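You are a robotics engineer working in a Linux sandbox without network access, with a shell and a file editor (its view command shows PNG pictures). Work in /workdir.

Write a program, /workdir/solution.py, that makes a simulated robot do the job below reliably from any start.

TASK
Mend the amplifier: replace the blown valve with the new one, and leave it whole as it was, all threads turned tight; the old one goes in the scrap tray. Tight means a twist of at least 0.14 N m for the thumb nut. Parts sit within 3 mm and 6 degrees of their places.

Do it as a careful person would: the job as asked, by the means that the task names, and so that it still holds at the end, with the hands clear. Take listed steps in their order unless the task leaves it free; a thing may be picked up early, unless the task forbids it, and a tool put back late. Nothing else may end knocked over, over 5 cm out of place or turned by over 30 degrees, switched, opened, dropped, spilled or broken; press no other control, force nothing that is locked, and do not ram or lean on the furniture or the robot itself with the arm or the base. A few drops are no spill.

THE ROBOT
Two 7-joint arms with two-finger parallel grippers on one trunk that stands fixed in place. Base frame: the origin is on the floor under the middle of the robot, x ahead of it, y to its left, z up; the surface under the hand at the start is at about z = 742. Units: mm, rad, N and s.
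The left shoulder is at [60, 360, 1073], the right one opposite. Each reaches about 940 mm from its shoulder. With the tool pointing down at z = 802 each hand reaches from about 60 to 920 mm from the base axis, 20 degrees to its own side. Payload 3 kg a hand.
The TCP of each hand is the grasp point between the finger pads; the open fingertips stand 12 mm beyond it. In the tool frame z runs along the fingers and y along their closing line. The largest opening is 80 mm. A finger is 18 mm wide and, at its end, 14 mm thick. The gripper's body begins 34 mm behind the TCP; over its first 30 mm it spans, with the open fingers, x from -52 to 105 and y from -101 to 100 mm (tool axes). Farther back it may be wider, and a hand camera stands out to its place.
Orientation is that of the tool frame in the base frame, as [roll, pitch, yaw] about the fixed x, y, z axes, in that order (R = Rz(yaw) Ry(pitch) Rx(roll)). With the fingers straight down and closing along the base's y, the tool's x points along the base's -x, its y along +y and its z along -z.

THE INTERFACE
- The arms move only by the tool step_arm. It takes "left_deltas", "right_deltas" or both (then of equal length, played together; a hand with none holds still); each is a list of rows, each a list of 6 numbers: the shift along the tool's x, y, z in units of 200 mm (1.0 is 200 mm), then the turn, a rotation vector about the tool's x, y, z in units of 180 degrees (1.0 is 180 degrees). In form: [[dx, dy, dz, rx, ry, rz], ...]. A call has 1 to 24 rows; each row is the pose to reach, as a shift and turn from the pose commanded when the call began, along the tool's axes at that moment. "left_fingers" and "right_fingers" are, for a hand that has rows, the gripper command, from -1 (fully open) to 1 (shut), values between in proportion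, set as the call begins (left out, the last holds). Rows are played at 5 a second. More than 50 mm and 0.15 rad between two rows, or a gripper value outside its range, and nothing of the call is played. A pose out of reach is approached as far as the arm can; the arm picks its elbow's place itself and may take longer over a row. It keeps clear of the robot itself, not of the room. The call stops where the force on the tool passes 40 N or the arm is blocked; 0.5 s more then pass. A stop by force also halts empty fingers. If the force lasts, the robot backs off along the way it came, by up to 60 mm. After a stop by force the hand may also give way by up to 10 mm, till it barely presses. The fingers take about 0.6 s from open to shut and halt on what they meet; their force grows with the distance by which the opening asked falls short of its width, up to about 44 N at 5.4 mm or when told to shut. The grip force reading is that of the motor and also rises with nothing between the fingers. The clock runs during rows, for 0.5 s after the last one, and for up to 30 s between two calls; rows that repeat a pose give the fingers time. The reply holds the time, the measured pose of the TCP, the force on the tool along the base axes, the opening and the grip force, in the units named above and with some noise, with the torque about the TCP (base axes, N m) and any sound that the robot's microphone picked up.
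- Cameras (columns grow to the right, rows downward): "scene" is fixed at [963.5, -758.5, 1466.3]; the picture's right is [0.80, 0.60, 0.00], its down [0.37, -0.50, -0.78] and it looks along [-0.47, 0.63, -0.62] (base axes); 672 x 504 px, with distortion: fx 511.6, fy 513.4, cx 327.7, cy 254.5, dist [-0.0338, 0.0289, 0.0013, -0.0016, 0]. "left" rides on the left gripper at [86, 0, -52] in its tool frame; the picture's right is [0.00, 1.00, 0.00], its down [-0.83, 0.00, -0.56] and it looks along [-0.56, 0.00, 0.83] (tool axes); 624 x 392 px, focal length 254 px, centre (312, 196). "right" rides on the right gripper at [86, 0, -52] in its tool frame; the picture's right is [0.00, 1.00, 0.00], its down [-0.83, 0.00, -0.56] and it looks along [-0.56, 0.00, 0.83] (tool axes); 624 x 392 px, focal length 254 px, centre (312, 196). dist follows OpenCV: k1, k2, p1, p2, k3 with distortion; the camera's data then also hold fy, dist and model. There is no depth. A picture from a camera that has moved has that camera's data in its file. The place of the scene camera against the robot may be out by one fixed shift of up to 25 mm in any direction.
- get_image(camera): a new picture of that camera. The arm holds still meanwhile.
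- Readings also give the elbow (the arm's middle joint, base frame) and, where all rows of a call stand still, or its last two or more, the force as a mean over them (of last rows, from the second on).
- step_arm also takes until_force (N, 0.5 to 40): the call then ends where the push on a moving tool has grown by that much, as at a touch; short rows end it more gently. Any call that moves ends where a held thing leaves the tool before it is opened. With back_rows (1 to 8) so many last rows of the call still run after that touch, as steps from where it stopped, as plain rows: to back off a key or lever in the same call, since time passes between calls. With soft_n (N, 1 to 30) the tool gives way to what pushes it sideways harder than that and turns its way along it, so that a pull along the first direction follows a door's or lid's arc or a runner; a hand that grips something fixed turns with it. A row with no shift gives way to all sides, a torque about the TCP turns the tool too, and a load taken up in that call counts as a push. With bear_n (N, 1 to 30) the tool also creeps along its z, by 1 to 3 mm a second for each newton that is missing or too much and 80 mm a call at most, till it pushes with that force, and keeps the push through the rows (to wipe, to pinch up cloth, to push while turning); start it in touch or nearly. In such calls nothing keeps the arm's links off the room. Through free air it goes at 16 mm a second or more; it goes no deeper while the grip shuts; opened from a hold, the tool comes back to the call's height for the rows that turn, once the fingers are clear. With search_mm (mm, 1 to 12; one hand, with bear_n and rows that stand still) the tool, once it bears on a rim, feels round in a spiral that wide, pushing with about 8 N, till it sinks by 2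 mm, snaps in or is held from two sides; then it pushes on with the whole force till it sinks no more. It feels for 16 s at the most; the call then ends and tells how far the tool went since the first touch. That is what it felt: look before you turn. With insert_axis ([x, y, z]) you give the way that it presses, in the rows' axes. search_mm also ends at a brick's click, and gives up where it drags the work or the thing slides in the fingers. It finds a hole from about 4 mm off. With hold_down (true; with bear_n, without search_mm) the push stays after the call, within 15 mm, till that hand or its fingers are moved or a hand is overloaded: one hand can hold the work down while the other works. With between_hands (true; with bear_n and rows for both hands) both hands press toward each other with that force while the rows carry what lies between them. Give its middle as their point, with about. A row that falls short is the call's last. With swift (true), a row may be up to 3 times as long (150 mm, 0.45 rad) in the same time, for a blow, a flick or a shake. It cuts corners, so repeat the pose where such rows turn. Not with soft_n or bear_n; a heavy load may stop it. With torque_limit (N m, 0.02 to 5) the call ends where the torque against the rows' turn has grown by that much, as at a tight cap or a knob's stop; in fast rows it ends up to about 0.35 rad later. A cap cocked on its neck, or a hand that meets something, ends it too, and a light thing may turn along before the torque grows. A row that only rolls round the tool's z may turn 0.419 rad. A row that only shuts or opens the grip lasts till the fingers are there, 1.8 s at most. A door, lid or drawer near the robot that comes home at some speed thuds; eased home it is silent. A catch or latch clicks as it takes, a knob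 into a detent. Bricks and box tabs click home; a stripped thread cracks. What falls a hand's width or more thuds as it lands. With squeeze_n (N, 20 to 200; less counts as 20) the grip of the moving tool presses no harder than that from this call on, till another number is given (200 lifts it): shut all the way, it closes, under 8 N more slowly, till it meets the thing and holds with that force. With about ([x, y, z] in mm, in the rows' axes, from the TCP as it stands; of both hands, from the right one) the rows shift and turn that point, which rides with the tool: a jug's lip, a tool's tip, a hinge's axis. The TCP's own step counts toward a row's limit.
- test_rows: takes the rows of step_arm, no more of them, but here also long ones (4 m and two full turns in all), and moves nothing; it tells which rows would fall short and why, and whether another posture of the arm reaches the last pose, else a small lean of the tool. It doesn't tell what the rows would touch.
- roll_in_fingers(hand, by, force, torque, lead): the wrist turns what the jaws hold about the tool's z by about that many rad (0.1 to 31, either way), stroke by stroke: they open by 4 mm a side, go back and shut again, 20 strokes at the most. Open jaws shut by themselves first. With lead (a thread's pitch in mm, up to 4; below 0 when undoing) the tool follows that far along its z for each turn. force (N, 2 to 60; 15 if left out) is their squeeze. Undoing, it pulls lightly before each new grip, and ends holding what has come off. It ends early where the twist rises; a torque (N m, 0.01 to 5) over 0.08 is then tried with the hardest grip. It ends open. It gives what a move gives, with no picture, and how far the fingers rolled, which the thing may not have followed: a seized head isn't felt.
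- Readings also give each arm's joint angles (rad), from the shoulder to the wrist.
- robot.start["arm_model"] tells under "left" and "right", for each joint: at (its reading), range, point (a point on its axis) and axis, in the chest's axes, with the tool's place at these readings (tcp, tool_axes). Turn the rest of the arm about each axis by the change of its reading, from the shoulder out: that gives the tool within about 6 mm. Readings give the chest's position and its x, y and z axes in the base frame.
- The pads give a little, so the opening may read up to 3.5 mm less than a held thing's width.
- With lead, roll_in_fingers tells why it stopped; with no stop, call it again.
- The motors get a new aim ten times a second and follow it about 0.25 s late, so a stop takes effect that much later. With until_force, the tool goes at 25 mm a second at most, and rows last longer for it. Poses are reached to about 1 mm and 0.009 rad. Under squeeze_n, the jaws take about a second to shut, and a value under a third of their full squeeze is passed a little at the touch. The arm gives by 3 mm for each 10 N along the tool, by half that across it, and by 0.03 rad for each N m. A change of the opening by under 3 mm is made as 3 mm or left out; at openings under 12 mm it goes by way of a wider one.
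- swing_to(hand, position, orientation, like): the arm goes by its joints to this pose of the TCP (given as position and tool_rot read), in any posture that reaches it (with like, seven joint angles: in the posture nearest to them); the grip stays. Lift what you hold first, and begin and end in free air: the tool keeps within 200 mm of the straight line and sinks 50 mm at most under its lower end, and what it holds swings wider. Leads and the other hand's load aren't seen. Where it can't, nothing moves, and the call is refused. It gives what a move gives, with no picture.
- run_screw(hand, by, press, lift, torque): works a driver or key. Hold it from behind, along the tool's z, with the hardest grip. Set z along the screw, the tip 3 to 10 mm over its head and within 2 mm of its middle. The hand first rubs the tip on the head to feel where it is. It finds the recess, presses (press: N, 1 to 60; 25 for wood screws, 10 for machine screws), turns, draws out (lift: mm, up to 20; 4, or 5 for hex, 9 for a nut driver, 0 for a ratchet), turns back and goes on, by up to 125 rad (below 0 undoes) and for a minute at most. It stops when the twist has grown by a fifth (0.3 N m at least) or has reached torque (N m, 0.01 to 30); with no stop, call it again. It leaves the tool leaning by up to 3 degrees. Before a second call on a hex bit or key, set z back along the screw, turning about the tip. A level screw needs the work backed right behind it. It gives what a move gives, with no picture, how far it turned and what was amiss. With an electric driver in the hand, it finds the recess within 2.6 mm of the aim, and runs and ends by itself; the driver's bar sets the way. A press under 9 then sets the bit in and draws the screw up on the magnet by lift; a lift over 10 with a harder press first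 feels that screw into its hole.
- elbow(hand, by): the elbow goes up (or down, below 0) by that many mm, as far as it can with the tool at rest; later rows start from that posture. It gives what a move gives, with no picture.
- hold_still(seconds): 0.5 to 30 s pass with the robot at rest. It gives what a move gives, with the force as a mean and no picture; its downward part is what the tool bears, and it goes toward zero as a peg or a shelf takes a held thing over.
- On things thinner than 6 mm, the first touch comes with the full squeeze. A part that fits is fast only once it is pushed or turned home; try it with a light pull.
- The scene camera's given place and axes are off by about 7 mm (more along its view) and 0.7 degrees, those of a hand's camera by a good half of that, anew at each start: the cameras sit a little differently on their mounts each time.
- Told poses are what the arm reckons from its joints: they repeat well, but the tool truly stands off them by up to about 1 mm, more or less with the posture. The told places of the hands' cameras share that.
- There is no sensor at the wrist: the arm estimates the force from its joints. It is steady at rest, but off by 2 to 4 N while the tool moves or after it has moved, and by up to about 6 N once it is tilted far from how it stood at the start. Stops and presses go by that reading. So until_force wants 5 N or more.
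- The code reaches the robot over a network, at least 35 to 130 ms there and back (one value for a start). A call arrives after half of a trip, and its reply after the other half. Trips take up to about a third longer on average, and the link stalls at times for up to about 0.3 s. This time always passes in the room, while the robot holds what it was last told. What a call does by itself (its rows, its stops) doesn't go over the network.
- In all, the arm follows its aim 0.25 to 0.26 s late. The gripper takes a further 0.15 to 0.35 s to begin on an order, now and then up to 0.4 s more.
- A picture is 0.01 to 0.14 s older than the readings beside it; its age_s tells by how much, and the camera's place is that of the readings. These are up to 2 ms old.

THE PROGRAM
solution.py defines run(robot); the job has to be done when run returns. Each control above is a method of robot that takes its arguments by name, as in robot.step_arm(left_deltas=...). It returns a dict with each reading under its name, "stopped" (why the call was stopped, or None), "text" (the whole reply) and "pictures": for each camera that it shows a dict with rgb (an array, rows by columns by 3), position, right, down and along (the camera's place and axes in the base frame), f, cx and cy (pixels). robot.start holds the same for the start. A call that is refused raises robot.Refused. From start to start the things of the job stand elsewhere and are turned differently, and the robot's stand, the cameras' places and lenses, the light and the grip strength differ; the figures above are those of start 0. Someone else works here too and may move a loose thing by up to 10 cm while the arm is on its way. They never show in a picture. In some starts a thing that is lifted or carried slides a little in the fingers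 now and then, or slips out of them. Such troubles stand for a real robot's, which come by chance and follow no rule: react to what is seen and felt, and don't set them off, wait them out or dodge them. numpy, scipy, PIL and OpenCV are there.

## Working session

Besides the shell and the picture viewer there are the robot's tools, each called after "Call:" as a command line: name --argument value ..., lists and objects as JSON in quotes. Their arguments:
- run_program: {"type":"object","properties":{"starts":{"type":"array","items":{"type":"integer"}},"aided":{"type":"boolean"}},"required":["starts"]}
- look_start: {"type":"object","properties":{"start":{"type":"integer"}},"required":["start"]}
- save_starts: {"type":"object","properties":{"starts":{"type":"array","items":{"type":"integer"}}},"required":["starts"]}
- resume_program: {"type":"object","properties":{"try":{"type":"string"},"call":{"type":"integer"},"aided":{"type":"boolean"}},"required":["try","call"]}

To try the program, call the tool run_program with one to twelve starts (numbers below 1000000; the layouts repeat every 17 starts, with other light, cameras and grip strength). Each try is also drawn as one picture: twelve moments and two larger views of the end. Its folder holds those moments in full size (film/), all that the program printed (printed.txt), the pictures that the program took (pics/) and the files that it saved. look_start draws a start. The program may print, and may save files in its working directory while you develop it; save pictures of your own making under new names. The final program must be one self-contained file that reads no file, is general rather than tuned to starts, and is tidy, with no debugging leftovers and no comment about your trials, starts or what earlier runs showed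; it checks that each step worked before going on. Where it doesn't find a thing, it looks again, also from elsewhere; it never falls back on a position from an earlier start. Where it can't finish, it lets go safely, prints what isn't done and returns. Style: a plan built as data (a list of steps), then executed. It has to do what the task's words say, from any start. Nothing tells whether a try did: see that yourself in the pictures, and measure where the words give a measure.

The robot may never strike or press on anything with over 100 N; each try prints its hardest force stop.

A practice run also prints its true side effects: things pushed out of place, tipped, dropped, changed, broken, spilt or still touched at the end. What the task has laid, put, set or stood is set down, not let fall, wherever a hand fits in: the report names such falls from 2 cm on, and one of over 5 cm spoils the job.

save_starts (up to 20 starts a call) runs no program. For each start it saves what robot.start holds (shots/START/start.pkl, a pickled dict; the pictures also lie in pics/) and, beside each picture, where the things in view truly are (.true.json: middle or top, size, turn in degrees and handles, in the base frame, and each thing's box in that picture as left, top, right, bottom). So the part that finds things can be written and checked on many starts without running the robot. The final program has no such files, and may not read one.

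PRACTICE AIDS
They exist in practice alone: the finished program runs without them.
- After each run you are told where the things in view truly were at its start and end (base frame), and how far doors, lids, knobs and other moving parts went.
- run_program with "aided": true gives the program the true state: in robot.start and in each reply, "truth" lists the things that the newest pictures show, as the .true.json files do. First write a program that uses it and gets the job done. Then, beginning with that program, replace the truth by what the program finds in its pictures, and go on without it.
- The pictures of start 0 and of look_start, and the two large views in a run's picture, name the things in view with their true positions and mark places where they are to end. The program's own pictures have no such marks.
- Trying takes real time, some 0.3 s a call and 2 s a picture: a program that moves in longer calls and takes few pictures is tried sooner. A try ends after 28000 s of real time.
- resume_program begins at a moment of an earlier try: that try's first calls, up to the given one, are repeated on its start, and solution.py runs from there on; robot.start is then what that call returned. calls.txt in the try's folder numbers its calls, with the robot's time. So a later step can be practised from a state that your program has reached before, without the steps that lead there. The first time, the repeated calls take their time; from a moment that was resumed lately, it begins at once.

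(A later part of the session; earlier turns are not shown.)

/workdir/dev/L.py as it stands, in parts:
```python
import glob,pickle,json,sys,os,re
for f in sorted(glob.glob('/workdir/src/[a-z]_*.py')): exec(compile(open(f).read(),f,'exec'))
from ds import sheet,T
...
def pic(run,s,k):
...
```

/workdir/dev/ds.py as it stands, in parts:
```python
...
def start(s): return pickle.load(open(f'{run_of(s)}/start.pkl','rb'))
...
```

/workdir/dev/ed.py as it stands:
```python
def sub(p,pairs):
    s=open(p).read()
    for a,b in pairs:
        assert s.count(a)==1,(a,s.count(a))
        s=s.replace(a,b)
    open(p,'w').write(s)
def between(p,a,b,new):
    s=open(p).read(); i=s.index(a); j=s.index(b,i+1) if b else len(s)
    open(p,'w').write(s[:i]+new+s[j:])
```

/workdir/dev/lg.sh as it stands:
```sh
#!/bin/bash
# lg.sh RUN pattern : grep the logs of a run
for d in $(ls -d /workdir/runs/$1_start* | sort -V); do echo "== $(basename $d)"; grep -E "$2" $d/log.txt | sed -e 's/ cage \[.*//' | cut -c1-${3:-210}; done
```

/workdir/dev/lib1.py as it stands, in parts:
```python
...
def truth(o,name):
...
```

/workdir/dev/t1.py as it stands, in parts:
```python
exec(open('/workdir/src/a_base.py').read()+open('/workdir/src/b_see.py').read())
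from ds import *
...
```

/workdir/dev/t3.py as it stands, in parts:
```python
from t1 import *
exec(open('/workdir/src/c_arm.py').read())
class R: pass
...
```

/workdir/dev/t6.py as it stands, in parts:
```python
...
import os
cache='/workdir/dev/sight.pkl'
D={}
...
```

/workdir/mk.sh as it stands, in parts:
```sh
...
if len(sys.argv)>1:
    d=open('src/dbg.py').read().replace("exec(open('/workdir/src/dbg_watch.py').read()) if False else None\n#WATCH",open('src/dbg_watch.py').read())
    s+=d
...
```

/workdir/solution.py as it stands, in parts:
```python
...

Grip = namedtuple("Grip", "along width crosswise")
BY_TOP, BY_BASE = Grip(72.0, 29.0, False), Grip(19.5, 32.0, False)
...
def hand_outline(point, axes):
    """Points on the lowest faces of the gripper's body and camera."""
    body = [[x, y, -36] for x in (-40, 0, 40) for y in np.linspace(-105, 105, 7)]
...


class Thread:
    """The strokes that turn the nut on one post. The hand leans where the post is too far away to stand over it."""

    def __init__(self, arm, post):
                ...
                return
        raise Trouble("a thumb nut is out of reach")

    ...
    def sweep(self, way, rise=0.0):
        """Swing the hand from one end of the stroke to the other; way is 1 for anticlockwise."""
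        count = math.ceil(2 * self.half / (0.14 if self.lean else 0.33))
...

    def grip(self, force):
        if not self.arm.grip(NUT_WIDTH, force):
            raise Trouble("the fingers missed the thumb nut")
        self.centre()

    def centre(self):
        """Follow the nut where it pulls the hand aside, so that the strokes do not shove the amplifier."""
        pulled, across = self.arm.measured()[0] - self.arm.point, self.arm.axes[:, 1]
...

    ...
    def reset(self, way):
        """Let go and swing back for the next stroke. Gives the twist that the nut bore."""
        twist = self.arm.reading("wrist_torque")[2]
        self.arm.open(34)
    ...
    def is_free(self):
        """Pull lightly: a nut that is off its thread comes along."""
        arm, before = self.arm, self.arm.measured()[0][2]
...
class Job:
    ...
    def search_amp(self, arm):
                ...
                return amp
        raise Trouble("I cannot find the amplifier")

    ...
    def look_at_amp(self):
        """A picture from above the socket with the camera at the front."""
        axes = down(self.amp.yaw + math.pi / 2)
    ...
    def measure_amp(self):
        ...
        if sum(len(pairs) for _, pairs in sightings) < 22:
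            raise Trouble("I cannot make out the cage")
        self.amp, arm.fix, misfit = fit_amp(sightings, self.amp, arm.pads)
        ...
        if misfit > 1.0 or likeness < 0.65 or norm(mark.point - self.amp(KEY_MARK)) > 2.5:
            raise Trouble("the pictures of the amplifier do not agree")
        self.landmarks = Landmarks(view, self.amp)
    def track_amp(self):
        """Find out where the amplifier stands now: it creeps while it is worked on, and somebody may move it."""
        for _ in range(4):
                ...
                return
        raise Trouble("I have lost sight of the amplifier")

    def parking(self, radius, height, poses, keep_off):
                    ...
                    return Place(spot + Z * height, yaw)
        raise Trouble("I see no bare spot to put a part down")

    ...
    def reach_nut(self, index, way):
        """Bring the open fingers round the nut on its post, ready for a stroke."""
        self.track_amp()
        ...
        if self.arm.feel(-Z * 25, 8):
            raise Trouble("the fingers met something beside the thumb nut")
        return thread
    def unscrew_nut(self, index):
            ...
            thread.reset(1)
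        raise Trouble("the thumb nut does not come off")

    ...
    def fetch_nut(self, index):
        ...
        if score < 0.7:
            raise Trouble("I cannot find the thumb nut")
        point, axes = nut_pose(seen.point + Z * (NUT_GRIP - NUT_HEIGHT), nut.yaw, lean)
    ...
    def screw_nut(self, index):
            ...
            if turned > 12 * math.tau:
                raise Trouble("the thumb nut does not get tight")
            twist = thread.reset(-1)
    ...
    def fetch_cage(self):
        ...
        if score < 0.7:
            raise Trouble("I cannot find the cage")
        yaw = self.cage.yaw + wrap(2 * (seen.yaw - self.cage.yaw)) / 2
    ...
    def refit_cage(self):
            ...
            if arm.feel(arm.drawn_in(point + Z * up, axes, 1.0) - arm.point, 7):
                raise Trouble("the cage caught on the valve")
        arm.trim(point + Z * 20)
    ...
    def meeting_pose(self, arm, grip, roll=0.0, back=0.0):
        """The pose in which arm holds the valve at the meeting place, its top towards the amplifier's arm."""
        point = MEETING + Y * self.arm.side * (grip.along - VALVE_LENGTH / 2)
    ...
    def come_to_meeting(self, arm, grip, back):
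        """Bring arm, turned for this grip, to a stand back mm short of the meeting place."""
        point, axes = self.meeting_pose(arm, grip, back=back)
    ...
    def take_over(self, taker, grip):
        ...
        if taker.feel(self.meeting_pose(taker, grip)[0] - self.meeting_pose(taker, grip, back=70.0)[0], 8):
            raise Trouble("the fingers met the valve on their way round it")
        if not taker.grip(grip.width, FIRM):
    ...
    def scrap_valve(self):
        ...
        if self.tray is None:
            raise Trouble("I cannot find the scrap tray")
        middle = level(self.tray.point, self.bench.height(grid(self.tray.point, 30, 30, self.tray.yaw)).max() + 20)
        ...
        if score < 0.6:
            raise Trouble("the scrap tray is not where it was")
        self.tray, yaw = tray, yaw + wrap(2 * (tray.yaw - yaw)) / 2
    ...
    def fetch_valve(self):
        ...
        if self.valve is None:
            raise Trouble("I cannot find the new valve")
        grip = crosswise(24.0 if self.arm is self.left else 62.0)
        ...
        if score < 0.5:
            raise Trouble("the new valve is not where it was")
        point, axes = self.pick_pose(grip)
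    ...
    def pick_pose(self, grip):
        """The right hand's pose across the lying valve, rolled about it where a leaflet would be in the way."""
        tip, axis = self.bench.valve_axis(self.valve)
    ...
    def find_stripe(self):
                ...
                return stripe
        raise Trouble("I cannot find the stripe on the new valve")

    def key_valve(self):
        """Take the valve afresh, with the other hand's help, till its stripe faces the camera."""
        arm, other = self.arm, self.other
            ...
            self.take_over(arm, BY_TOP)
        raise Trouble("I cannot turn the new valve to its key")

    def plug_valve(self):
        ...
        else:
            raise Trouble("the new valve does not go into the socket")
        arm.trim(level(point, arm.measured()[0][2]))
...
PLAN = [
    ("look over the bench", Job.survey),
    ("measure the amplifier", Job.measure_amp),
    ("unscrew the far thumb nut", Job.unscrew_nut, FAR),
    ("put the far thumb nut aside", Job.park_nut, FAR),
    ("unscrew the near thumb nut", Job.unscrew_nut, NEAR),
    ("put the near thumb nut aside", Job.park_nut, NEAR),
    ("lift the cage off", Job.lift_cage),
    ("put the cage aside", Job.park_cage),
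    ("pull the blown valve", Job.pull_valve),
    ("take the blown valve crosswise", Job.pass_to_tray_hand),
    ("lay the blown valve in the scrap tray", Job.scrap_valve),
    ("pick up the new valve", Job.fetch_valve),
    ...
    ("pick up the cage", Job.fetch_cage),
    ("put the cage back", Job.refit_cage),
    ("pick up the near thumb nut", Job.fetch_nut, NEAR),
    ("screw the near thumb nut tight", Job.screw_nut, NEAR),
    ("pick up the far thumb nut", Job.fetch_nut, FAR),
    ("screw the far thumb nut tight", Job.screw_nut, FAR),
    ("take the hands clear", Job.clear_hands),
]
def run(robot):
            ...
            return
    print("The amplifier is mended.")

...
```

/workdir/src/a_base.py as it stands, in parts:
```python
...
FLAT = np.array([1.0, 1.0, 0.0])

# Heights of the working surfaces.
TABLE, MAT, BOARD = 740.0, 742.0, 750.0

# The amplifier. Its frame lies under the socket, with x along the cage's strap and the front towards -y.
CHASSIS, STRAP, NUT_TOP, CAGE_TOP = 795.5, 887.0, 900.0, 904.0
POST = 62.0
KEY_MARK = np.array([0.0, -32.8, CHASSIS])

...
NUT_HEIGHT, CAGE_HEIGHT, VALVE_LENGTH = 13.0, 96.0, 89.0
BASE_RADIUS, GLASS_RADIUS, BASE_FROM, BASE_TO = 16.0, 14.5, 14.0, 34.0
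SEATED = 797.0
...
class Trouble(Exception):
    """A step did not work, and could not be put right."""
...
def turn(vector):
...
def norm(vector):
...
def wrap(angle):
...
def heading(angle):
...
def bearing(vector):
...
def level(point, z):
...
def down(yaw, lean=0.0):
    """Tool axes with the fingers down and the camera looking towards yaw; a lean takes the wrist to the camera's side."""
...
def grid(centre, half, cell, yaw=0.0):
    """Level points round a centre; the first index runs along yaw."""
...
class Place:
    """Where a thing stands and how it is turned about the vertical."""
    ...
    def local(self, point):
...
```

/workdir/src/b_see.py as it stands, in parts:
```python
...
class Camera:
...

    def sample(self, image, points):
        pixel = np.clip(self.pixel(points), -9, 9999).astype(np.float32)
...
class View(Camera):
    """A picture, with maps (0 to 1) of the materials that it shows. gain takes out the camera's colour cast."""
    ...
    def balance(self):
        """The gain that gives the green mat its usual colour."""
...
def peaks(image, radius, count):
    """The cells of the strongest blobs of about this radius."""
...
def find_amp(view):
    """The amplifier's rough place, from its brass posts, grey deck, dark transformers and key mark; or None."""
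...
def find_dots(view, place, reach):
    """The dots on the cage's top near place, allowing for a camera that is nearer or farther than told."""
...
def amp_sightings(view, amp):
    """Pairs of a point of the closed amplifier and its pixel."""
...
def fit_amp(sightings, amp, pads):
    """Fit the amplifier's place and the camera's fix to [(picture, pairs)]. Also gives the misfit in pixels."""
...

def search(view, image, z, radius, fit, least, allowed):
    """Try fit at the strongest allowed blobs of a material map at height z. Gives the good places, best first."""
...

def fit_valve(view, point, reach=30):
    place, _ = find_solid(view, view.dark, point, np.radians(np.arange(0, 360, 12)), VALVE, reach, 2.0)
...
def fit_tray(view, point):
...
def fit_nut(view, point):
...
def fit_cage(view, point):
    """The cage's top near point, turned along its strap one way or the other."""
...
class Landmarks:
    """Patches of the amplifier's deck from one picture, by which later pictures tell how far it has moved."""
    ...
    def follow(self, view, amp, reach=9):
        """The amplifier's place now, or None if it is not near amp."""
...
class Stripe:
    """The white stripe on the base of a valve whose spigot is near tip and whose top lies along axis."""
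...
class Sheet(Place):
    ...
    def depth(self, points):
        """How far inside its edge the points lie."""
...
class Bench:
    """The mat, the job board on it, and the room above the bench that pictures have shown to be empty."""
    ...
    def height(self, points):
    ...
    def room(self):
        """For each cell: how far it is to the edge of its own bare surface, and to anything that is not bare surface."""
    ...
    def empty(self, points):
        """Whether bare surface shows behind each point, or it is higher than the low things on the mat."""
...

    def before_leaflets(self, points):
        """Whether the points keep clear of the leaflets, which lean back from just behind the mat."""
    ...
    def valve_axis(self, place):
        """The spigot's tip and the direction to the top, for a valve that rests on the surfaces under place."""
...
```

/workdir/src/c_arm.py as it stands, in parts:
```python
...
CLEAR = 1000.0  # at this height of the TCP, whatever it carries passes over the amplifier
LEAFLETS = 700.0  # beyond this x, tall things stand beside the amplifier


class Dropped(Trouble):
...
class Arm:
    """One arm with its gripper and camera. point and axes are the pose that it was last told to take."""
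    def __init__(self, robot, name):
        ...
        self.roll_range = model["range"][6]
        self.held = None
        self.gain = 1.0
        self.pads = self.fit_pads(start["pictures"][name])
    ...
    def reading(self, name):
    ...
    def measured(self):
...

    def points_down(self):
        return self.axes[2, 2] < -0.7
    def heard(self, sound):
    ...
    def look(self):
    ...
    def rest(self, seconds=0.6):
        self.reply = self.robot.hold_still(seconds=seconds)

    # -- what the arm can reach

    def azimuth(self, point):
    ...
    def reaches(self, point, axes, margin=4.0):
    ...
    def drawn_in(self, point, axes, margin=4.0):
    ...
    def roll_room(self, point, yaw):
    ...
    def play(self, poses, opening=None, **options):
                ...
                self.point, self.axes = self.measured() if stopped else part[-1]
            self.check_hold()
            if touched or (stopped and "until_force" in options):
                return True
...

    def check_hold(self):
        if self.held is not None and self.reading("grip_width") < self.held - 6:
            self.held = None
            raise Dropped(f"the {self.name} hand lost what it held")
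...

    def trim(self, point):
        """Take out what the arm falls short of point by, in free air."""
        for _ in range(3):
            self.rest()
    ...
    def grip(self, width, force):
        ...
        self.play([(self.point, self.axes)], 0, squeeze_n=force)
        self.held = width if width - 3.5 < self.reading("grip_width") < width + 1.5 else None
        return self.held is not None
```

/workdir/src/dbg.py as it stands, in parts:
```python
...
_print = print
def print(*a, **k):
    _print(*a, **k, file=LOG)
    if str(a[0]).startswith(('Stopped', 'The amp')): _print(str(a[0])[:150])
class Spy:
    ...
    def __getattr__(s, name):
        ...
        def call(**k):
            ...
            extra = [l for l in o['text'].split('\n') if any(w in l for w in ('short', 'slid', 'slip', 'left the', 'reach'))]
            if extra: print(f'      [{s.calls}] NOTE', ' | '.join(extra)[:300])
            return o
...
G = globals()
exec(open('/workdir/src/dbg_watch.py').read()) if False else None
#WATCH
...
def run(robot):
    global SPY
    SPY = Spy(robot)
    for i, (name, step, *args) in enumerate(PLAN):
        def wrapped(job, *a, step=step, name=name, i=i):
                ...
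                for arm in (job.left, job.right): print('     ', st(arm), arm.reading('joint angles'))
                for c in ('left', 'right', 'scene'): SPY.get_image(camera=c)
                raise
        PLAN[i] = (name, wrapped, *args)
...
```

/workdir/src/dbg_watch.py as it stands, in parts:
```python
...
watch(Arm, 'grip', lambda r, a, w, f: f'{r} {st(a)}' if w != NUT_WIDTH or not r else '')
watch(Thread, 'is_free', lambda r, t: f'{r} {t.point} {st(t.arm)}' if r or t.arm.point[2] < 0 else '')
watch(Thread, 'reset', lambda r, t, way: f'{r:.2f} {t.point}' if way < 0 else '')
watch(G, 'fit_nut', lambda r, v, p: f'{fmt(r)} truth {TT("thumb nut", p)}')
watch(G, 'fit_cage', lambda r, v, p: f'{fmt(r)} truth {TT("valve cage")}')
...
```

```bash
cd /workdir
python - <<'EOF'
import sys,os; sys.path.insert(0,'/workdir/dev'); os.chdir('/workdir')
from ed import *
sub('src/c_arm.py',[('''        self.held = width if width - 3.5 < self.reading("grip_width") < width + 1.5 else None
        return self.held is not None
''','''        return width - 3.5 < self.reading("grip_width") < width + 1.5

    def take(self, width, force):
        """Grip a part that is to be carried; from now on each move checks that it is still there."""
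        if not self.grip(width, force):
            raise Trouble(f"the {self.name} hand closed on nothing that it should hold")
        self.held = width

    def back_off(self):
        """Get clear after a trouble, the way that the fingers went in."""
        if not self.held:
            self.open(min(max(self.reading("grip_width") + 14, 40), 80))
        if self.points_down() and self.point[2] < CLEAR:
            self.rise(min(self.point[2] + 100, CLEAR))
        elif not self.held and norm(self.point - MEETING) < 60:
            self.shift(-70 * self.axes[:, 2], 20.0)
'''),
('''            self.check_hold()
            if touched or''','''            self.check_hold(stopped)
            if touched or'''),
('''    def check_hold(self):
        if self.held is not None and self.reading("grip_width") < self.held - 6:
''','''    def check_hold(self, stopped=None):
        if self.held and (self.reading("grip_width") < self.held - 6 or "left the tool" in (stopped or "")):
'''),
('''        self.reply = self.robot.hold_still(seconds=seconds)
''','''        self.reply = self.robot.hold_still(seconds=seconds)
        self.check_hold()
'''),
('''        self.held = None
        self.gain''','''        self.held = None  # the width of the part that it carries
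        self.gain'''),
('''LEAFLETS = 700.0  # beyond this x, tall things stand beside the amplifier
''','''LEAFLETS = 700.0  # beyond this x, tall things stand beside the amplifier
MEETING = np.array([500.0, 0.0, 1030.0])  # where a valve's middle is when it changes hands
'''),
('''    def trim(self, point):
        """Take out what the arm falls short of point by, in free air."""
''','''    def settle(self, point, axes=None, pace=25.0):
        """Go to point, in free air, and take out what the arm falls short of it by."""
        self.move(point, axes, pace)
'''),
])
sub('src/b_see.py',[('''    def sample(self, image, points):''','''    def height_over(self, point, foot):
        """The height at which the line of sight through point comes nearest to the vertical through foot."""
        sight = point - self.point
        return self.point[2] + sight[2] * ((foot - self.point) @ (sight * FLAT)) / norm(sight * FLAT) ** 2

    def sample(self, image, points):''')])
EOF
cat > src/d_job.py <<'EOF'
# ---------------------------------------------------------------------------------------------------- grips

GENTLE, FIRM, HARDEST = 25, 30, 200
NUT_WIDTH, CAGE_WIDTH = 22.0, 46.0
NUT_GRIP, CAGE_GRIP = 4.5, 11.0  # how far under their tops these parts are held
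PITCH, THREAD = 1.0, 6.0
STROKES = np.radians([(0, 75), (8, 60), (12, 50), (16, 45), (20, 40), (24, 35)])  # lean, half of the stroke

Grip = namedtuple("Grip", "along width crosswise")  # a hold on a valve
BY_TOP, BY_BASE = Grip(72.0, 29.0, False), Grip(19.5, 32.0, False)
ACROSS_BASE, ACROSS_GLASS = Grip(24.0, 32.0, True), Grip(62.0, 29.0, True)


def nut_pose(top, yaw, lean):
    """The pose that has the grooves of the pads on the axis of the nut with this top."""
    axes = down(yaw, lean)
    return top - Z * NUT_GRIP - 7 * axes[:, 2], axes


def hand_outline(point, axes):
    """Points on the lowest faces of the gripper's body and camera."""
    body = [[x, y, -36] for x in (-40, 0, 40) for y in np.linspace(-105, 105, 7)]
    camera = [[x, y, -36] for x in (70, 110) for y in (-28, 0, 28)]
    return point + np.array(body + camera) @ axes.T


def finger_outline(point, axes, opening):
    """Points on the outer half of the open fingertips."""
    tips = [[x, side * (opening / 2 + y), 6] for x in (-9, 0, 9) for y in (7, 15) for side in (1, -1)]
    return point + np.array(tips) @ axes.T


class Thread:
    """The strokes that turn the nut on one post. The hand leans where the post is too far away to stand over it."""

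    def __init__(self, arm, top):
        self.arm, self.top, self.yaw = arm, top, arm.azimuth(top)
        for self.lean, self.half in STROKES:
            if all(arm.reaches(*nut_pose(level(top, NUT_TOP + 20), self.yaw + angle, self.lean))
                   for angle in (-self.half, self.half)):
                return
        raise Trouble("a thumb nut is out of reach")

    def pose(self, angle, above=0.0):
        return nut_pose(self.top + Z * above, self.yaw + angle, self.lean)

    def sweep(self, way, rise=0.0):
        """Swing the hand from one end of the stroke to the other; way is 1 for anticlockwise."""
        shares = np.linspace(0, 1, math.ceil(2 * self.half / (0.14 if self.lean else 0.33)) + 1)
        self.arm.play([self.pose(way * self.half * (2 * t - 1), rise * t) for t in shares])
        self.top = self.top + Z * rise

    def grip(self, force):
        if not self.arm.grip(NUT_WIDTH, force):
            raise Trouble("the fingers missed the thumb nut")
        self.centre()

    def centre(self):
        """Follow the nut where it pulls the hand aside, so that the strokes do not shove the amplifier."""
        pulled, across = self.arm.measured()[0] - self.arm.point, self.arm.axes[:, 1]
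        self.top = self.top + 0.4 * across * (pulled @ across)

    def stroke(self, way):
        """One stroke with the nut in the fingers, following the pitch. Gives its angle."""
        top = np.clip(self.top[2] + way * PITCH * self.half / math.pi, NUT_TOP, NUT_TOP + 2 * THREAD)
        self.sweep(way, top - self.top[2])
        self.centre()
        return 2 * self.half

    def release(self):
        """Let go of the nut. Gives the clockwise twist that it bore."""
        before = self.arm.reading("wrist_torque")[2]
        self.arm.open(34)
        return before - self.arm.reading("wrist_torque")[2]

    def is_free(self):
        """Pull lightly: a nut that is off its thread comes along."""
        arm, before = self.arm, self.arm.measured()[0][2]
        arm.play([(arm.point + Z * 3.5, arm.axes)] * 2)
        free = arm.measured()[0][2] - before > 1.7
        if not free:
            arm.shift(-Z * 3.5)
        return free


# ---------------------------------------------------------------------------------------------------- the job

NEAR, FAR = 0, 1


class Job:
    """What is known of the bench and of the work so far. Any step can be taken again after a trouble."""

    def __init__(self, robot):
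        self.left, self.right = Arm(robot, "left"), Arm(robot, "right")
        self.arm = self.other = None  # the arm that works at the amplifier, and the other one
        self.bench = self.amp = self.landmarks = self.posts = None
        self.tray = self.valve = self.cage = None  # where the loose things were last seen
        self.nuts, self.parked = {}, set()
        self.turns = {NEAR: 0.0, FAR: 0.0}  # how far each nut is from tight
        self.cage_home = self.cage_grip = None  # where the hand took the cage: on the amplifier, and from its seen top
        self.grip = None  # how a valve is held

    # -- looking

    def survey(self):
        views = []
        for arm, spots in ((self.right, [(400, -400), (400, -600)]), (self.left, [(450, 100), (640, 130)])):
            for x, y in spots:
                arm.move(np.array([x, y, 1100.0]), down(0.0), 45.0)
                view = arm.look()
                arm.gain = arm.gain * view.balance()
                views.append(View(view.data, arm.fix, arm.gain))
        self.bench = Bench(views)
        self.tray = self.tray_in(views[:2])
        self.valve = self.valve_in(views[:2])
        self.amp = find_amp(views[-1]) or self.search_amp(self.left)
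        ends = [self.amp(X * side * POST) for side in (1, -1)]
        self.arm, self.other = sorted((self.left, self.right),
                                      key=lambda arm: max(norm((end - arm.shoulder) * FLAT) for end in ends))
        self.posts = sorted((X * POST, -X * POST), key=lambda post: norm(self.amp(post) - self.arm.shoulder))
        self.other.withdraw()

    def views_round(self, arm, place):
        """Pictures from above a place, and then from round about it."""
        for offset in ([-30, 0, CLEAR], [-60, 180, 1060], [-60, -180, 1060], [-200, 0, 1060]):
            point = np.clip(place.point * FLAT + offset, [300, -800, 0], [LEAFLETS, 800, 2000])
            arm.travel(arm.drawn_in(point, down(0.0)), down(0.0))
            yield arm.look()

    def search_amp(self, arm):
        for view in self.views_round(arm, Place([700, 100 * arm.side, 0])):
            amp = find_amp(view)
            if amp:
                return amp
        raise Trouble("I cannot find the amplifier")

    def on_mat(self, points):
        return self.bench.mat.depth(points) > -10

    def tray_in(self, views):
        return search(views, "red", BOARD + 12, 40, fit_tray, 0.6, lambda points: self.bench.mat.depth(points) > -100)

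    def valve_in(self, views):
        def allowed(points):
            return self.on_mat(points) & (self.tray is None or norm((points - self.tray.point) * FLAT) > 45)

        return search(views, "dark", BOARD + 13, 20, fit_valve, 0.6, allowed)

    def look_at_amp(self):
        """A picture from above the socket with the camera at the front."""
        axes = down(self.amp.yaw + math.pi / 2)
        self.arm.travel(self.arm.drawn_in(self.amp(Z * CLEAR), axes), axes)
        return self.arm.look()

    def measure_amp(self):
        arm = self.arm
        arm.open(80)
        first = self.look_at_amp()
        self.amp = find_amp(first) or self.search_amp(arm)
        sightings = []
        for aside in (0.0, -0.7, 0.7):
            axes = down(self.amp.yaw + math.pi / 2 + aside)
            arm.move(arm.drawn_in(self.amp(Z * 940) + axes[:, 0] * 35, axes), axes)
            view = arm.look()
            sightings.append((view.data, amp_sightings(view, self.amp)))
        if sum(len(pairs) for _, pairs in sightings) < 22:
            raise Trouble("I cannot make out the cage")
        self.amp, fix, misfit = fit_amp(sightings, self.amp, arm.pads)
        if misfit > 1.5:
            raise Trouble("the pictures of the amplifier do not agree")
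        arm.fix = fix
        last = self.look_at_amp()
        self.landmarks = Landmarks(last, self.amp)
        before = self.landmarks.follow(View(first.data, fix, arm.gain), self.amp)
        if before is None or norm(before.point - self.amp.point) > 2.5:
            raise Trouble("the amplifier moved while I measured it")

    def track_amp(self):
        """Find out where the amplifier stands now: it creeps while it is worked on, and somebody may move it."""
        for _ in range(4):
            view = self.look_at_amp()
            amp = self.landmarks.follow(view, self.amp)
            near = amp is not None and norm(amp.point - self.amp.point) < 4
            self.amp = amp or find_amp(view) or self.search_amp(self.arm)
            if near:
                return view
        raise Trouble("I have lost sight of the amplifier")

    # -- room to put things down

    def has_room(self, point, axes, more):
        """Whether the hand in this pose, and the further points, keep clear of all that stands on the bench."""
        outline = hand_outline(point, axes)
        off_amp = (np.abs(self.amp.local(np.r_[outline, more])[:, :2] - CHASSIS_MIDDLE) - CHASSIS_HALF).max(1)
        return (self.bench.before_leaflets(outline) and off_amp.min() > 25
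                and self.bench.empty(np.r_[outline[outline[:, 2] < TALLEST], more]).all())

    def free_yaw(self, arm, spot, pose):
        """A turn of the hand over spot for which pose(spot, yaw) has room, or None."""
        yaws = arm.azimuth(spot) + np.radians([0, -30, 30, -60, 60, -90, 90])
        return next((yaw for yaw in yaws if arm.roll_room(spot, yaw) > 0.3 and self.has_room(*pose(spot, yaw))), None)

    def parking(self, arm, near, radius, pose, keep_off):
        """A bare spot of this radius, with the hand's turn there. keep_off lists (place, least distance, better one)."""
        points = self.bench.points[::3, ::3]
        even, bare = (room[::3, ::3] for room in self.bench.room())
        cost = (norm((points - near.point) * FLAT) + 8 * np.maximum(radius + 15 - even, 0)
                + 4 * np.maximum(radius + 40 - bare, 0))
        usable = (even >= radius) & (bare >= radius + 12) & (norm((points - arm.shoulder) * FLAT) < 770)
        usable &= (points[..., 0] > 300) & (points[..., 0] < LEAFLETS - 30)
        for place, least, better in keep_off:
            if place is not None:
                apart = norm((points - place.point) * FLAT)
                usable &= apart > least
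                cost += 3 * np.maximum(better - apart, 0)
        for spot in points[usable][np.argsort(cost[usable])]:
            spot = level(spot, self.bench.height(spot))
            yaw = self.free_yaw(arm, spot, pose)
            if yaw is not None:
                return Place(spot, yaw)
        raise Trouble("I see no bare spot to put a part down")

    def set_down(self, arm, point, axes, opening):
        arm.travel(point + Z * 32, axes)
        if arm.lower(point[2]) > 9:
            raise Trouble("a part met something before it was down")
        arm.open(opening)
        arm.rise(point[2] + 60)

    # -- the thumb nuts

    def thread(self, index):
        """The thread on a post, with the nut at the height that its turns so far give it."""
        return Thread(self.arm, self.amp(self.posts[index] + Z * (NUT_TOP + min(self.turns[index] * PITCH / math.tau, THREAD))))

    def reach_nut(self, index, way):
        """Bring the open fingers round the nut on its post, ready for a stroke."""
        arm = self.arm
        arm.open(34)
        self.track_amp()
        thread = self.thread(index)
        arm.travel(*thread.pose(-way * thread.half, 25))
        arm.settle(arm.point)
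        if arm.feel(-Z * 25, 8):
            raise Trouble("the fingers met something beside the thumb nut")
        return thread

    def unscrew_nut(self, index):
        thread = self.reach_nut(index, 1)
        while self.turns[index] < 12 * math.tau:
            thread.grip(HARDEST if self.turns[index] < math.pi else GENTLE)
            self.turns[index] += thread.stroke(1)
            if self.turns[index] > 4 * math.tau and thread.is_free():
                self.arm.held, self.nuts[index] = NUT_WIDTH, Place(thread.top, thread.yaw)
                return
            thread.release()
            thread.sweep(-1)
        raise Trouble("the thumb nut does not come off")

    def nut_on_bench(self, index):
        """The pose and the fingers' outline for the nut of this post, given a spot on the bench and a yaw."""
        lean = self.thread(index).lean

        def pose(spot, yaw):
            point, axes = nut_pose(spot + Z * NUT_HEIGHT, yaw, lean)
            return point, axes, finger_outline(point, axes, 40)

        return pose

    def park_nut(self, index):
        arm, pose = self.arm, self.nut_on_bench(index)
        if not arm.held:
            self.fetch_nut(index)
        arm.rise(max(arm.point[2], NUT_TOP + 50))
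        keep_off = [(self.tray, 110, 150), (self.valve, 100, 150)] + [(self.nuts[i], 60, 70) for i in self.parked]
        spot = self.parking(arm, self.amp, 17, pose, keep_off)
        self.set_down(arm, *pose(spot.point, spot.yaw)[:2], 40)
        self.nuts[index] = Place(spot.point + Z * NUT_HEIGHT, spot.yaw)
        self.parked.add(index)

    def find_nut(self, index):
        """Look for a nut that is not where it was left: on its post, and then on the bench round about."""
        post = self.amp(self.posts[index] + Z * (NUT_TOP + THREAD))
        seen, score = fit_nut(self.track_amp(), post)
        if score > 0.7 and norm(seen.point - post) < 6:
            return Place(post, self.arm.azimuth(post))

        def allowed(points):
            others = [norm((points - self.nuts[i].point) * FLAT) > 20 for i in self.parked - {index}]
            off_amp = (np.abs(self.amp.local(points)[..., :2] - CHASSIS_MIDDLE) - CHASSIS_HALF).max(-1) > 5
            return np.all(others + [off_amp], 0)

        nut = search(self.views_round(self.arm, self.nuts[index]), "brass", MAT + NUT_HEIGHT, 11, fit_nut, 0.8, allowed)
        if nut is None:
            raise Trouble("I cannot find the thumb nut")
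        spot = level(nut.point, self.bench.height(nut.point))
        yaw = self.free_yaw(self.arm, spot, self.nut_on_bench(index))
        return Place(spot + Z * NUT_HEIGHT, self.arm.azimuth(spot) if yaw is None else yaw)

    def fetch_nut(self, index):
        arm, lean = self.arm, self.thread(index).lean
        arm.open(40)
        if index not in self.parked:
            self.nuts[index] = self.find_nut(index)
        self.parked.discard(index)
        nut = self.nuts[index]
        arm.travel(*nut_pose(nut.point + Z * 45, nut.yaw, lean))
        seen, score = fit_nut(arm.look(), nut.point)
        if score < 0.7:
            raise Trouble("the thumb nut is not where it was")
        point, _ = nut_pose(seen.point, nut.yaw, lean)
        arm.settle(point + Z * 20)
        if arm.feel(-Z * 20, 8):
            raise Trouble("the fingers met something beside the thumb nut")
        arm.take(NUT_WIDTH, GENTLE)
        arm.rise(point[2] + 40)

    def start_nut(self, index):
        """Set the nut on its post and turn it till a light pull no longer lifts it."""
        arm = self.arm
        if not arm.held:
            self.fetch_nut(index)
        self.track_amp()
        for offset in ([0, 0, 0], [0, 0, 0], [2, 0, 0], [-2, 0, 0], [0, 2, 0], [0, -2, 0]):
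            thread = self.thread(index)
            thread.top = thread.top + offset
            arm.travel(*thread.pose(thread.half, 20))
            arm.settle(thread.pose(thread.half, 8)[0], pace=7.0)
            above = arm.lower(thread.pose(0.0)[0][2])
            if above < -5:
                arm.rise(arm.point[2] + 25)
                continue
            thread.top = thread.top + Z * (above - 1.2)
            turned = thread.stroke(-1)
            if not thread.is_free():
                self.turns[index] = THREAD / PITCH * math.tau - turned
                thread.release()
                arm.rise(arm.point[2] + 25)
                return
            arm.rise(arm.point[2] + 15)
        raise Trouble("the thumb nut does not take the thread")

    def tighten_nut(self, index):
        """Run the nut down, and go on with the hardest grip till it bears the twist at which the fingers slip."""
        thread, twists = self.reach_nut(index, -1), []
        while len(twists) < 4 or np.median(twists[-3:]) < 0.09:
            if len(twists) > 12:
                raise Trouble("the thumb nut does not get tight")
            home = self.turns[index] < 2 * thread.half
            thread.grip(HARDEST if home else GENTLE)
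            self.turns[index] = max(self.turns[index] - thread.stroke(-1), 0.0)
            twist = thread.release()
            if home:
                twists.append(twist)
            thread.sweep(1)
        self.arm.rise(self.arm.point[2] + 25)

    # -- the cage

    def look_at_cage(self):
        """The top of the cage as it shows from just above the place where it was left; None if it is not there."""
        self.arm.travel(self.arm.drawn_in(self.cage.point + Z * 50, down(self.cage.yaw)), down(self.cage.yaw))
        seen, score = fit_cage(self.arm.look(), self.cage.point)
        return Place(seen.point, self.cage.yaw + wrap(2 * (seen.yaw - self.cage.yaw)) / 2) if score > 0.65 else None

    def take_cage(self, top):
        arm, point = self.arm, top.point - Z * CAGE_GRIP
        arm.open(66)
        arm.travel(point + Z * 30, down(top.yaw))
        arm.settle(arm.point)
        if arm.feel(-Z * 30, 8):
            raise Trouble("the fingers met the cage")
        arm.take(CAGE_WIDTH, FIRM)
        return Place(arm.measured()[0] + Z * CAGE_GRIP, top.yaw)

    def park_cage(self):
        arm = self.arm
        if not arm.held:
            self.track_amp()
            yaw = max((self.amp.yaw, self.amp.yaw + math.pi), key=lambda yaw: arm.roll_room(self.amp.point, yaw))
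            taken = self.take_cage(Place(self.amp(Z * CAGE_TOP), yaw))
            self.cage_home = Place(level(self.amp.local(taken.point), CAGE_TOP), yaw - self.amp.yaw)
            arm.rise(arm.point[2] + 15, 4.0)
        arm.rise(CLEAR)

        def pose(spot, yaw):
            strap = [spot + Z * (CAGE_HEIGHT - 22) + heading(yaw) * x for x in (-85, -60, 60, 85)]
            return spot + Z * (CAGE_HEIGHT - CAGE_GRIP), down(yaw), np.array(strap)

        keep_off = [(self.tray, 220, 330), (self.valve, 220, 330)] + [(nut, 55, 70) for nut in self.nuts.values()]
        spot = self.parking(arm, self.amp, 28, pose, keep_off)
        self.set_down(arm, *pose(spot.point, spot.yaw)[:2], 70)
        self.cage = Place(spot.point + Z * CAGE_HEIGHT, spot.yaw)

    def fetch_cage(self):
        arm = self.arm
        arm.open(70)
        top = self.look_at_cage()
        if top is None:
            raise Trouble("I cannot find the cage")
        self.cage = top
        self.take_cage(top)
        arm.rise(CLEAR)

    def refit_cage(self):
        arm = self.arm
        if not arm.held:
            self.fetch_cage()
        self.track_amp()
        point, yaw = self.amp(self.cage_home.point) - Z * CAGE_GRIP, self.amp.yaw + self.cage_home.yaw
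        arm.travel(arm.drawn_in(level(point, CLEAR), down(yaw)), down(yaw))
        arm.settle(arm.drawn_in(point + Z * 90, arm.axes, 1.0), pace=10.0)
        for up in (60, 18):
            if arm.feel(arm.drawn_in(point + Z * up, arm.axes, 1.0) - arm.point, 8):
                raise Trouble("the cage caught on the valve")
        for along, across, turned in CAGE_TRIES:
            arm.settle(Place(point, yaw)([along, across, 16]), down(yaw + turned), 8.0)
            arm.lower(point[2])
            view = arm.look()
            dots, score = find_dots(view, Place(arm.measured()[0] + Z * CAGE_GRIP, arm.yaw()), 16)
            if score > 0.6 and view.height_over(dots.point, arm.measured()[0]) < CAGE_TOP + 4:
                arm.open(66)
                arm.rise(point[2] + 40)
                return
            arm.shift(Z * 6)
        raise Trouble("the cage's strap does not go over the posts")

    # -- handing a valve over

    def holder(self):
        return next((arm for arm in (self.left, self.right) if arm.held), None)

    def meeting_pose(self, arm, grip, roll=0.0, back=0.0):
        """The pose in which arm holds the valve at the meeting place, its top towards the amplifier's arm."""
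        point = MEETING + Y * self.arm.side * (grip.along - VALVE_LENGTH / 2)
        if grip.crosswise:
            return point + Z * (2 + back), down(math.pi / 2)
        return point + Y * arm.side * back, np.array([-X, -Z * arm.side, -Y * arm.side]).T @ turn(Z * roll)

    def come_to_meeting(self, arm, grip, roll=0.0, back=0.0):
        """Bring arm, turned for this grip, to a stand back mm short of the meeting place."""
        point, axes = self.meeting_pose(arm, grip, roll, back)
        aside = level(MEETING + Y * arm.side * 220, max(point[2], 1060))
        if arm.points_down() and not (grip.crosswise and norm((arm.point - point) * FLAT) < 10):
            arm.travel(aside, axes if grip.crosswise else down(0.0))
            arm.move(aside, self.meeting_pose(arm, grip)[1])
        elif grip.crosswise and not arm.points_down():
            arm.move(aside, self.meeting_pose(arm, BY_TOP)[1])
            arm.move(aside, down(0.0))
            arm.move(aside, axes)
        if grip.crosswise:
            arm.move(level(point, aside[2]))
        arm.settle(point, axes, 40.0)

    def hand_over(self, taker, grip, giver_roll=0.0, taker_roll=0.0):
        giver = self.holder()
        self.come_to_meeting(giver, self.grip, giver_roll)
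        taker.open(54)
        self.come_to_meeting(taker, grip, taker_roll, 70.0)
        giver.rest()
        if taker.feel(70 * taker.axes[:, 2], 8):
            raise Trouble("the fingers met the valve on their way round it")
        taker.take(grip.width, FIRM)
        giver.open(50)
        self.grip = grip
        giver.shift(-70 * giver.axes[:, 2], 20.0)

    def holds(self):
        """The holds that a valve goes through between lying on the bench and standing in the socket."""
        if self.arm is self.left:
            return [(self.right, ACROSS_BASE), (self.left, BY_TOP)]
        return [(self.right, ACROSS_GLASS), (self.left, BY_BASE), (self.right, BY_TOP)]

    def pass_along(self, holds):
        """Hand the valve on from its present hold to the last one of these."""
        now = self.holder(), self.grip
        for arm, grip in holds[holds.index(now) + 1:] if now in holds else [(self.arm, BY_TOP)] + holds[1:]:
            self.hand_over(arm, grip)

    # -- the valves

    def pull_valve(self):
        arm = self.arm
        arm.open(44)
        self.track_amp()
        point = self.amp(Z * (SEATED + BY_TOP.along))
        arm.settle(point + Z * 45)
        if arm.feel(-Z * 45, 8):
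            raise Trouble("the fingers met the blown valve")
        arm.take(BY_TOP.width, FIRM)
        self.grip = BY_TOP
        arm.rise(point[2] + 30, 3.0)
        arm.rise(CLEAR)

    def lying_pose(self, middle, yaw):
        """The right hand's pose that has the middle of the valve, held crosswise, at this point."""
        return middle + heading(yaw) * self.arm.side * (self.grip.along - VALVE_LENGTH / 2) + Z * 2, down(yaw)

    def scrap_valve(self):
        arm = self.right
        if not self.holder():
            self.pull_valve()
        self.pass_along(self.holds()[::-1])
        self.left.move(*self.meeting_pose(self.left, BY_TOP, back=220.0))
        self.tray = self.tray_in(self.views_round(arm, self.tray or self.bench.mat))
        if self.tray is None:
            raise Trouble("I cannot find the scrap tray")
        floor = self.bench.height(grid(self.tray.point, 30, 30, self.tray.yaw)).max() + 3
        middle = level(self.tray.point, floor + BASE_RADIUS)
        yaw = max((self.tray.yaw, self.tray.yaw + math.pi), key=lambda yaw: min(arm.roll_room(middle, yaw), 0.5)
                  + self.bench.before_leaflets(hand_outline(*self.lying_pose(middle, yaw))))
        arm.travel(middle + Z * 160, down(yaw))
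        tray, score = fit_tray(arm.look(), middle - Z * 7)
        if score < 0.6:
            raise Trouble("the scrap tray is not where it was")
        self.tray, middle = tray, level(tray.point, middle[2])
        self.set_down(arm, *self.lying_pose(middle, yaw + wrap(2 * (tray.yaw - yaw)) / 2), 42)

    def pick_pose(self, grip):
        """The right hand's pose across the lying valve, rolled about it where a leaflet would be in the way."""
        tip, axis = self.bench.valve_axis(self.valve)
        ahead = axis * self.arm.side
        yaw = self.right.nearest_yaw(tip, bearing(ahead))
        for roll in np.radians([0, 6, -6, 12, -12, 18, -18]):
            axes = down(yaw, math.asin(ahead[2])) @ turn(X * roll)
            point = tip + axis * grip.along - 2 * axes[:, 2]
            if self.bench.before_leaflets(hand_outline(point, axes)):
                return point, axes
        raise Trouble("the valve lies too close to a leaflet")

    def pick_valve(self, grips):
        """Find the new valve and take it with the first of these grips that the fingers have room for."""
        arm = self.right
        arm.open(46)
        valve = self.valve_in(self.views_round(arm, self.valve or self.bench.mat))
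        if valve is None:
            raise Trouble("I cannot find the new valve")
        self.valve = valve
        (tip, axis), (_, axes) = self.bench.valve_axis(valve), self.pick_pose(grips[0])
        middle = tip + axis * VALVE_LENGTH / 2
        arm.travel(middle - 15 * axes[:, 0] + Z * 110, axes)
        view = arm.look()
        valve, score = fit_valve(view, middle)
        if score < 0.55:
            raise Trouble("the new valve is not where it was")
        self.valve = valve
        for grip in sorted(grips, key=lambda grip: self.bench.hinders(view, finger_outline(*self.pick_pose(grip), 46))):
            point, axes = self.pick_pose(grip)
            arm.settle(point - 40 * axes[:, 2], axes)
            arm.feel(40 * axes[:, 2], 7)
            if norm(arm.measured()[0] - point) < 5:
                arm.take(grip.width, FIRM)
                self.grip = grip
                arm.rise(point[2] + 60)
                return
            arm.move(point - 40 * axes[:, 2], pace=15.0)
        raise Trouble("the fingers have no room beside the new valve")

    def lay_valve(self):
        """Lay the valve from the right hand on a bare spot."""
        def pose(spot, yaw):
            point, axes = self.lying_pose(spot + Z * BASE_RADIUS, yaw)
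            return point, axes, finger_outline(point, axes, 46)

        keep_off = [(self.tray, 110, 150), (self.cage, 220, 260)] + [(nut, 90, 100) for nut in self.nuts.values()]
        spot = self.parking(self.right, self.bench.mat, 45, pose, keep_off)
        self.set_down(self.right, *pose(spot.point, spot.yaw)[:2], 46)
        self.valve = spot

    def fetch_valve(self):
        """Take up the new valve. Where the wanted end has no room beside it, first move it by its other end."""
        wanted = self.holds()[0][1]
        if not self.holder():
            self.pick_valve([wanted, ACROSS_GLASS if wanted is ACROSS_BASE else ACROSS_BASE])
        if self.grip.crosswise and self.grip is not wanted:
            self.lay_valve()
            self.pick_valve([wanted])

    def stripe_in(self, view):
        """The stripe of the valve in the amplifier's hand, with its roll from the camera's side; or None."""
        point, axes = self.arm.measured()
        stripe = Stripe(view, point + axes[:, 2] * self.grip.along, -axes[:, 2])
        stripe.roll = bearing(stripe.direction @ axes)
        return stripe if stripe.score > 0.45 else None

    def find_stripe(self):
        """Look for the stripe with the holding hand's camera, and else with the other's while the valve is rolled."""
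        arm, other = self.arm, self.other
        stripe = self.stripe_in(arm.look())
        if stripe:
            return stripe
        self.come_to_meeting(arm, BY_TOP)
        other.open(80)
        self.come_to_meeting(other, BY_BASE, back=70.0)
        other.shift(60 * other.axes[:, 2], 20.0)
        for roll in (2.1, -2.1, 1.05, -1.05, 0.0):
            arm.move(*self.meeting_pose(arm, BY_TOP, roll))
            arm.rest()
            stripe = self.stripe_in(other.look())
            if stripe:
                other.shift(-60 * other.axes[:, 2], 20.0)
                return stripe
        raise Trouble("I cannot find the stripe on the new valve")

    def key_valve(self):
        """Take the valve afresh, with the other hand's help, till its stripe faces the camera."""
        for _ in range(3):
            roll = self.find_stripe().roll
            if abs(roll) < 0.45:
                return
            self.hand_over(self.other, BY_BASE, giver_roll=-roll / 2)
            self.hand_over(self.arm, BY_TOP, taker_roll=roll / 2)
        raise Trouble("I cannot turn the new valve to its key")

    def plug_valve(self):
        arm = self.arm
        stripe = self.stripe_in(self.track_amp())
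        if stripe is None:
            raise Trouble("I cannot find the stripe on the new valve")
        axes = down(self.amp.yaw + math.pi / 2 + stripe.roll)
        point = self.amp(Z * (SEATED + self.grip.along)) - axes @ (stripe.offset @ arm.axes)
        inward = -heading(arm.azimuth(point))
        for x, y in SOCKET_TRIES:
            arm.settle(point + axes @ [x, y, 0] + Z * 24, axes)
            arm.feel(-Z * 30, 7)
            arm.feel(inward * 3 - Z * 30, 22)
            if arm.heard("snap"):
                arm.settle(level(point, arm.measured()[0][2]))
                arm.open(44)
                arm.rise(point[2] + 40)
                return
            arm.shift(Z * 12)
        raise Trouble("the new valve does not go into the socket")

    def fit_valve(self):
        arm = self.arm
        self.fetch_valve()
        self.pass_along(self.holds())
        self.key_valve()
        self.other.withdraw()
        if not arm.points_down():
            arm.move(*self.meeting_pose(arm, BY_TOP))
            arm.move(level(MEETING + Y * arm.side * 100, 1080), down(0.0))
        self.plug_valve()
        stripe = Stripe(arm.look(), self.amp(Z * SEATED), Z)
        stripe.roll = wrap(bearing(stripe.direction) - self.amp.yaw + math.pi / 2)

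    # -- the end

    def back_off(self):
        for arm in sorted((self.left, self.right), key=lambda arm: bool(arm.held)):
            arm.back_off()

    def clear_hands(self):
        for arm in (self.arm, self.other):
            arm.withdraw()


CAGE_TRIES = [(0, 0, 0), (2.5, 0, 0), (-2.5, 0, 0), (0, 0, 0.03), (0, 0, -0.03), (0, 2, 0), (0, -2, 0),
              (2.5, 0, 0.03), (2.5, 0, -0.03), (-2.5, 0, 0.03), (-2.5, 0, -0.03), (5, 0, 0), (-5, 0, 0)]
SOCKET_TRIES = [(0, 0), (2.5, 0), (-2.5, 0), (0, 2), (0, -2), (5, 0), (-5, 0)]

PLAN = [
    ("look over the bench", Job.survey),
    ("measure the amplifier", Job.measure_amp),
    ("unscrew the far thumb nut", Job.unscrew_nut, FAR),
    ("put the far thumb nut aside", Job.park_nut, FAR),
    ("unscrew the near thumb nut", Job.unscrew_nut, NEAR),
    ("put the near thumb nut aside", Job.park_nut, NEAR),
    ("put the cage aside", Job.park_cage),
    ("lay the blown valve in the scrap tray", Job.scrap_valve),
    ("fit the new valve", Job.fit_valve),
    ("put the cage back", Job.refit_cage),
    ("start the near thumb nut", Job.start_nut, NEAR),
    ("screw the near thumb nut tight", Job.tighten_nut, NEAR),
    ("start the far thumb nut", Job.start_nut, FAR),
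    ("screw the far thumb nut tight", Job.tighten_nut, FAR),
    ("take the hands clear", Job.clear_hands),
]
ATTEMPTS = 4


def run(robot):
    job = Job(robot)
    for done, (name, step, *arguments) in enumerate(PLAN):
        for _ in range(ATTEMPTS):
            try:
                step(job, *arguments)
                break
            except (Trouble, robot.Refused) as trouble:
                print(f"Trouble while I tried to {name}: {trouble}.")
                job.back_off()
        else:
            print("Stopped. Not done: " + "; ".join(item[0] for item in PLAN[done:]) + ".")
            return
    print("The amplifier is mended.")
EOF
python - <<'EOF'
import sys,os; sys.path.insert(0,'/workdir/dev'); os.chdir('/workdir')
from ed import *
sub('src/a_base.py',[('''POST = 62.0
''','''CHASSIS_MIDDLE, CHASSIS_HALF = np.array([-52.0, 0.0]), np.array([140.0, 70.0])
POST = 62.0
'''),('''# Heights of the working surfaces.
TABLE, MAT, BOARD = 740.0, 742.0, 750.0
''','''# Heights of the working surfaces, and one that clears the other things on the bench.
TABLE, MAT, BOARD, TALLEST = 740.0, 742.0, 750.0, 855.0
''')])
between('src/b_see.py','def search(view','def fit_valve','''def search(views, material, z, radius, fit, least, allowed):
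    """Try fit at the strongest allowed blobs of a material at height z, view by view. Gives the best place, or None."""
    cell = 3.0
    for view in views:
        points = grid(level(view.point + view.axes[:, 2] * 250, z), 480, cell)
        seen = (view.sample(getattr(view, material), points) * allowed(points)).astype(np.float32)
        found = [fit(view, points[peak]) for peak in peaks(seen, radius / cell, 5)]
        found = [(place, score) for place, score in found if score > least and allowed(place.point)]
        if found:
            return max(found, key=lambda item: item[1])[0]
    return None


''')
sub('src/b_see.py',[('''    def before_leaflets(self''','''    def hinders(self, view, points):
        """Whether a fresh view shows anything but the mat or the board at these points."""
        bare = view.sample(np.maximum(view.green, view.plywood), points[None])[0] > 0.5
        return bool(np.sum(~bare | (self.mat.depth(points) < -8)) > 1)

    def before_leaflets(self''')])
sub('src/c_arm.py',[('''    def points_down(self''','''    def yaw(self):
        return bearing(-self.axes[:, 0])

    def points_down(self''')])
sub('src/dbg_watch.py',[('''watch(Thread, 'is_free', lambda r, t: f'{r} {t.point} {st(t.arm)}' if r or t.arm.point[2] < 0 else '')
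watch(Thread, 'reset', lambda r, t, way: f'{r:.2f} {t.point}' if way < 0 else '')
''','''watch(Thread, 'is_free', lambda r, t: f'{r} {t.top} {st(t.arm)}' if r else '')
watch(Thread, 'release', lambda r, t: f'{r:.2f} {t.top} ff {t.arm.reading("finger_force")}' if t.top[2] < 900.3 else '')
watch(Camera, 'height_over', lambda r, *a: f'{r:.1f} truth {TT("valve cage")}')
watch(Bench, 'hinders', lambda r, *a: str(r))
''')])
sub('src/dbg.py',[("if str(a[0]).startswith(('Stopped', 'The amp')): _print(str(a[0])[:150])","if str(a[0]).startswith(('Stopped', 'The amp', 'Trouble')): _print(str(a[0])[:120])"),
("                for c in ('left', 'right', 'scene'): SPY.get_image(camera=c)\n","""                for c in ('scene', 'left', 'right'): SPY.get_image(camera=c)
                print('      truth', {n: [(t['centre'], t['yaw'], t['tilt']) for t in SPY.truth.get(n, [])] for n in ('thumb nut', 'valve cage', 'new valve', 'blown valve', 'scrap tray')})
"""),
("    SPY = Spy(robot)\n","    SPY = Spy(robot); pickle.dump({k: v for k, v in robot.start.items() if k != 'pictures'}, open('start.pkl', 'wb'))\n"),
("            if extra: print","            if extra and not o.get('stopped'): print")])
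EOF
./mk.sh dbg && python -m pyflakes solution.py 2>/dev/null | head
```

```text
(no output)
```

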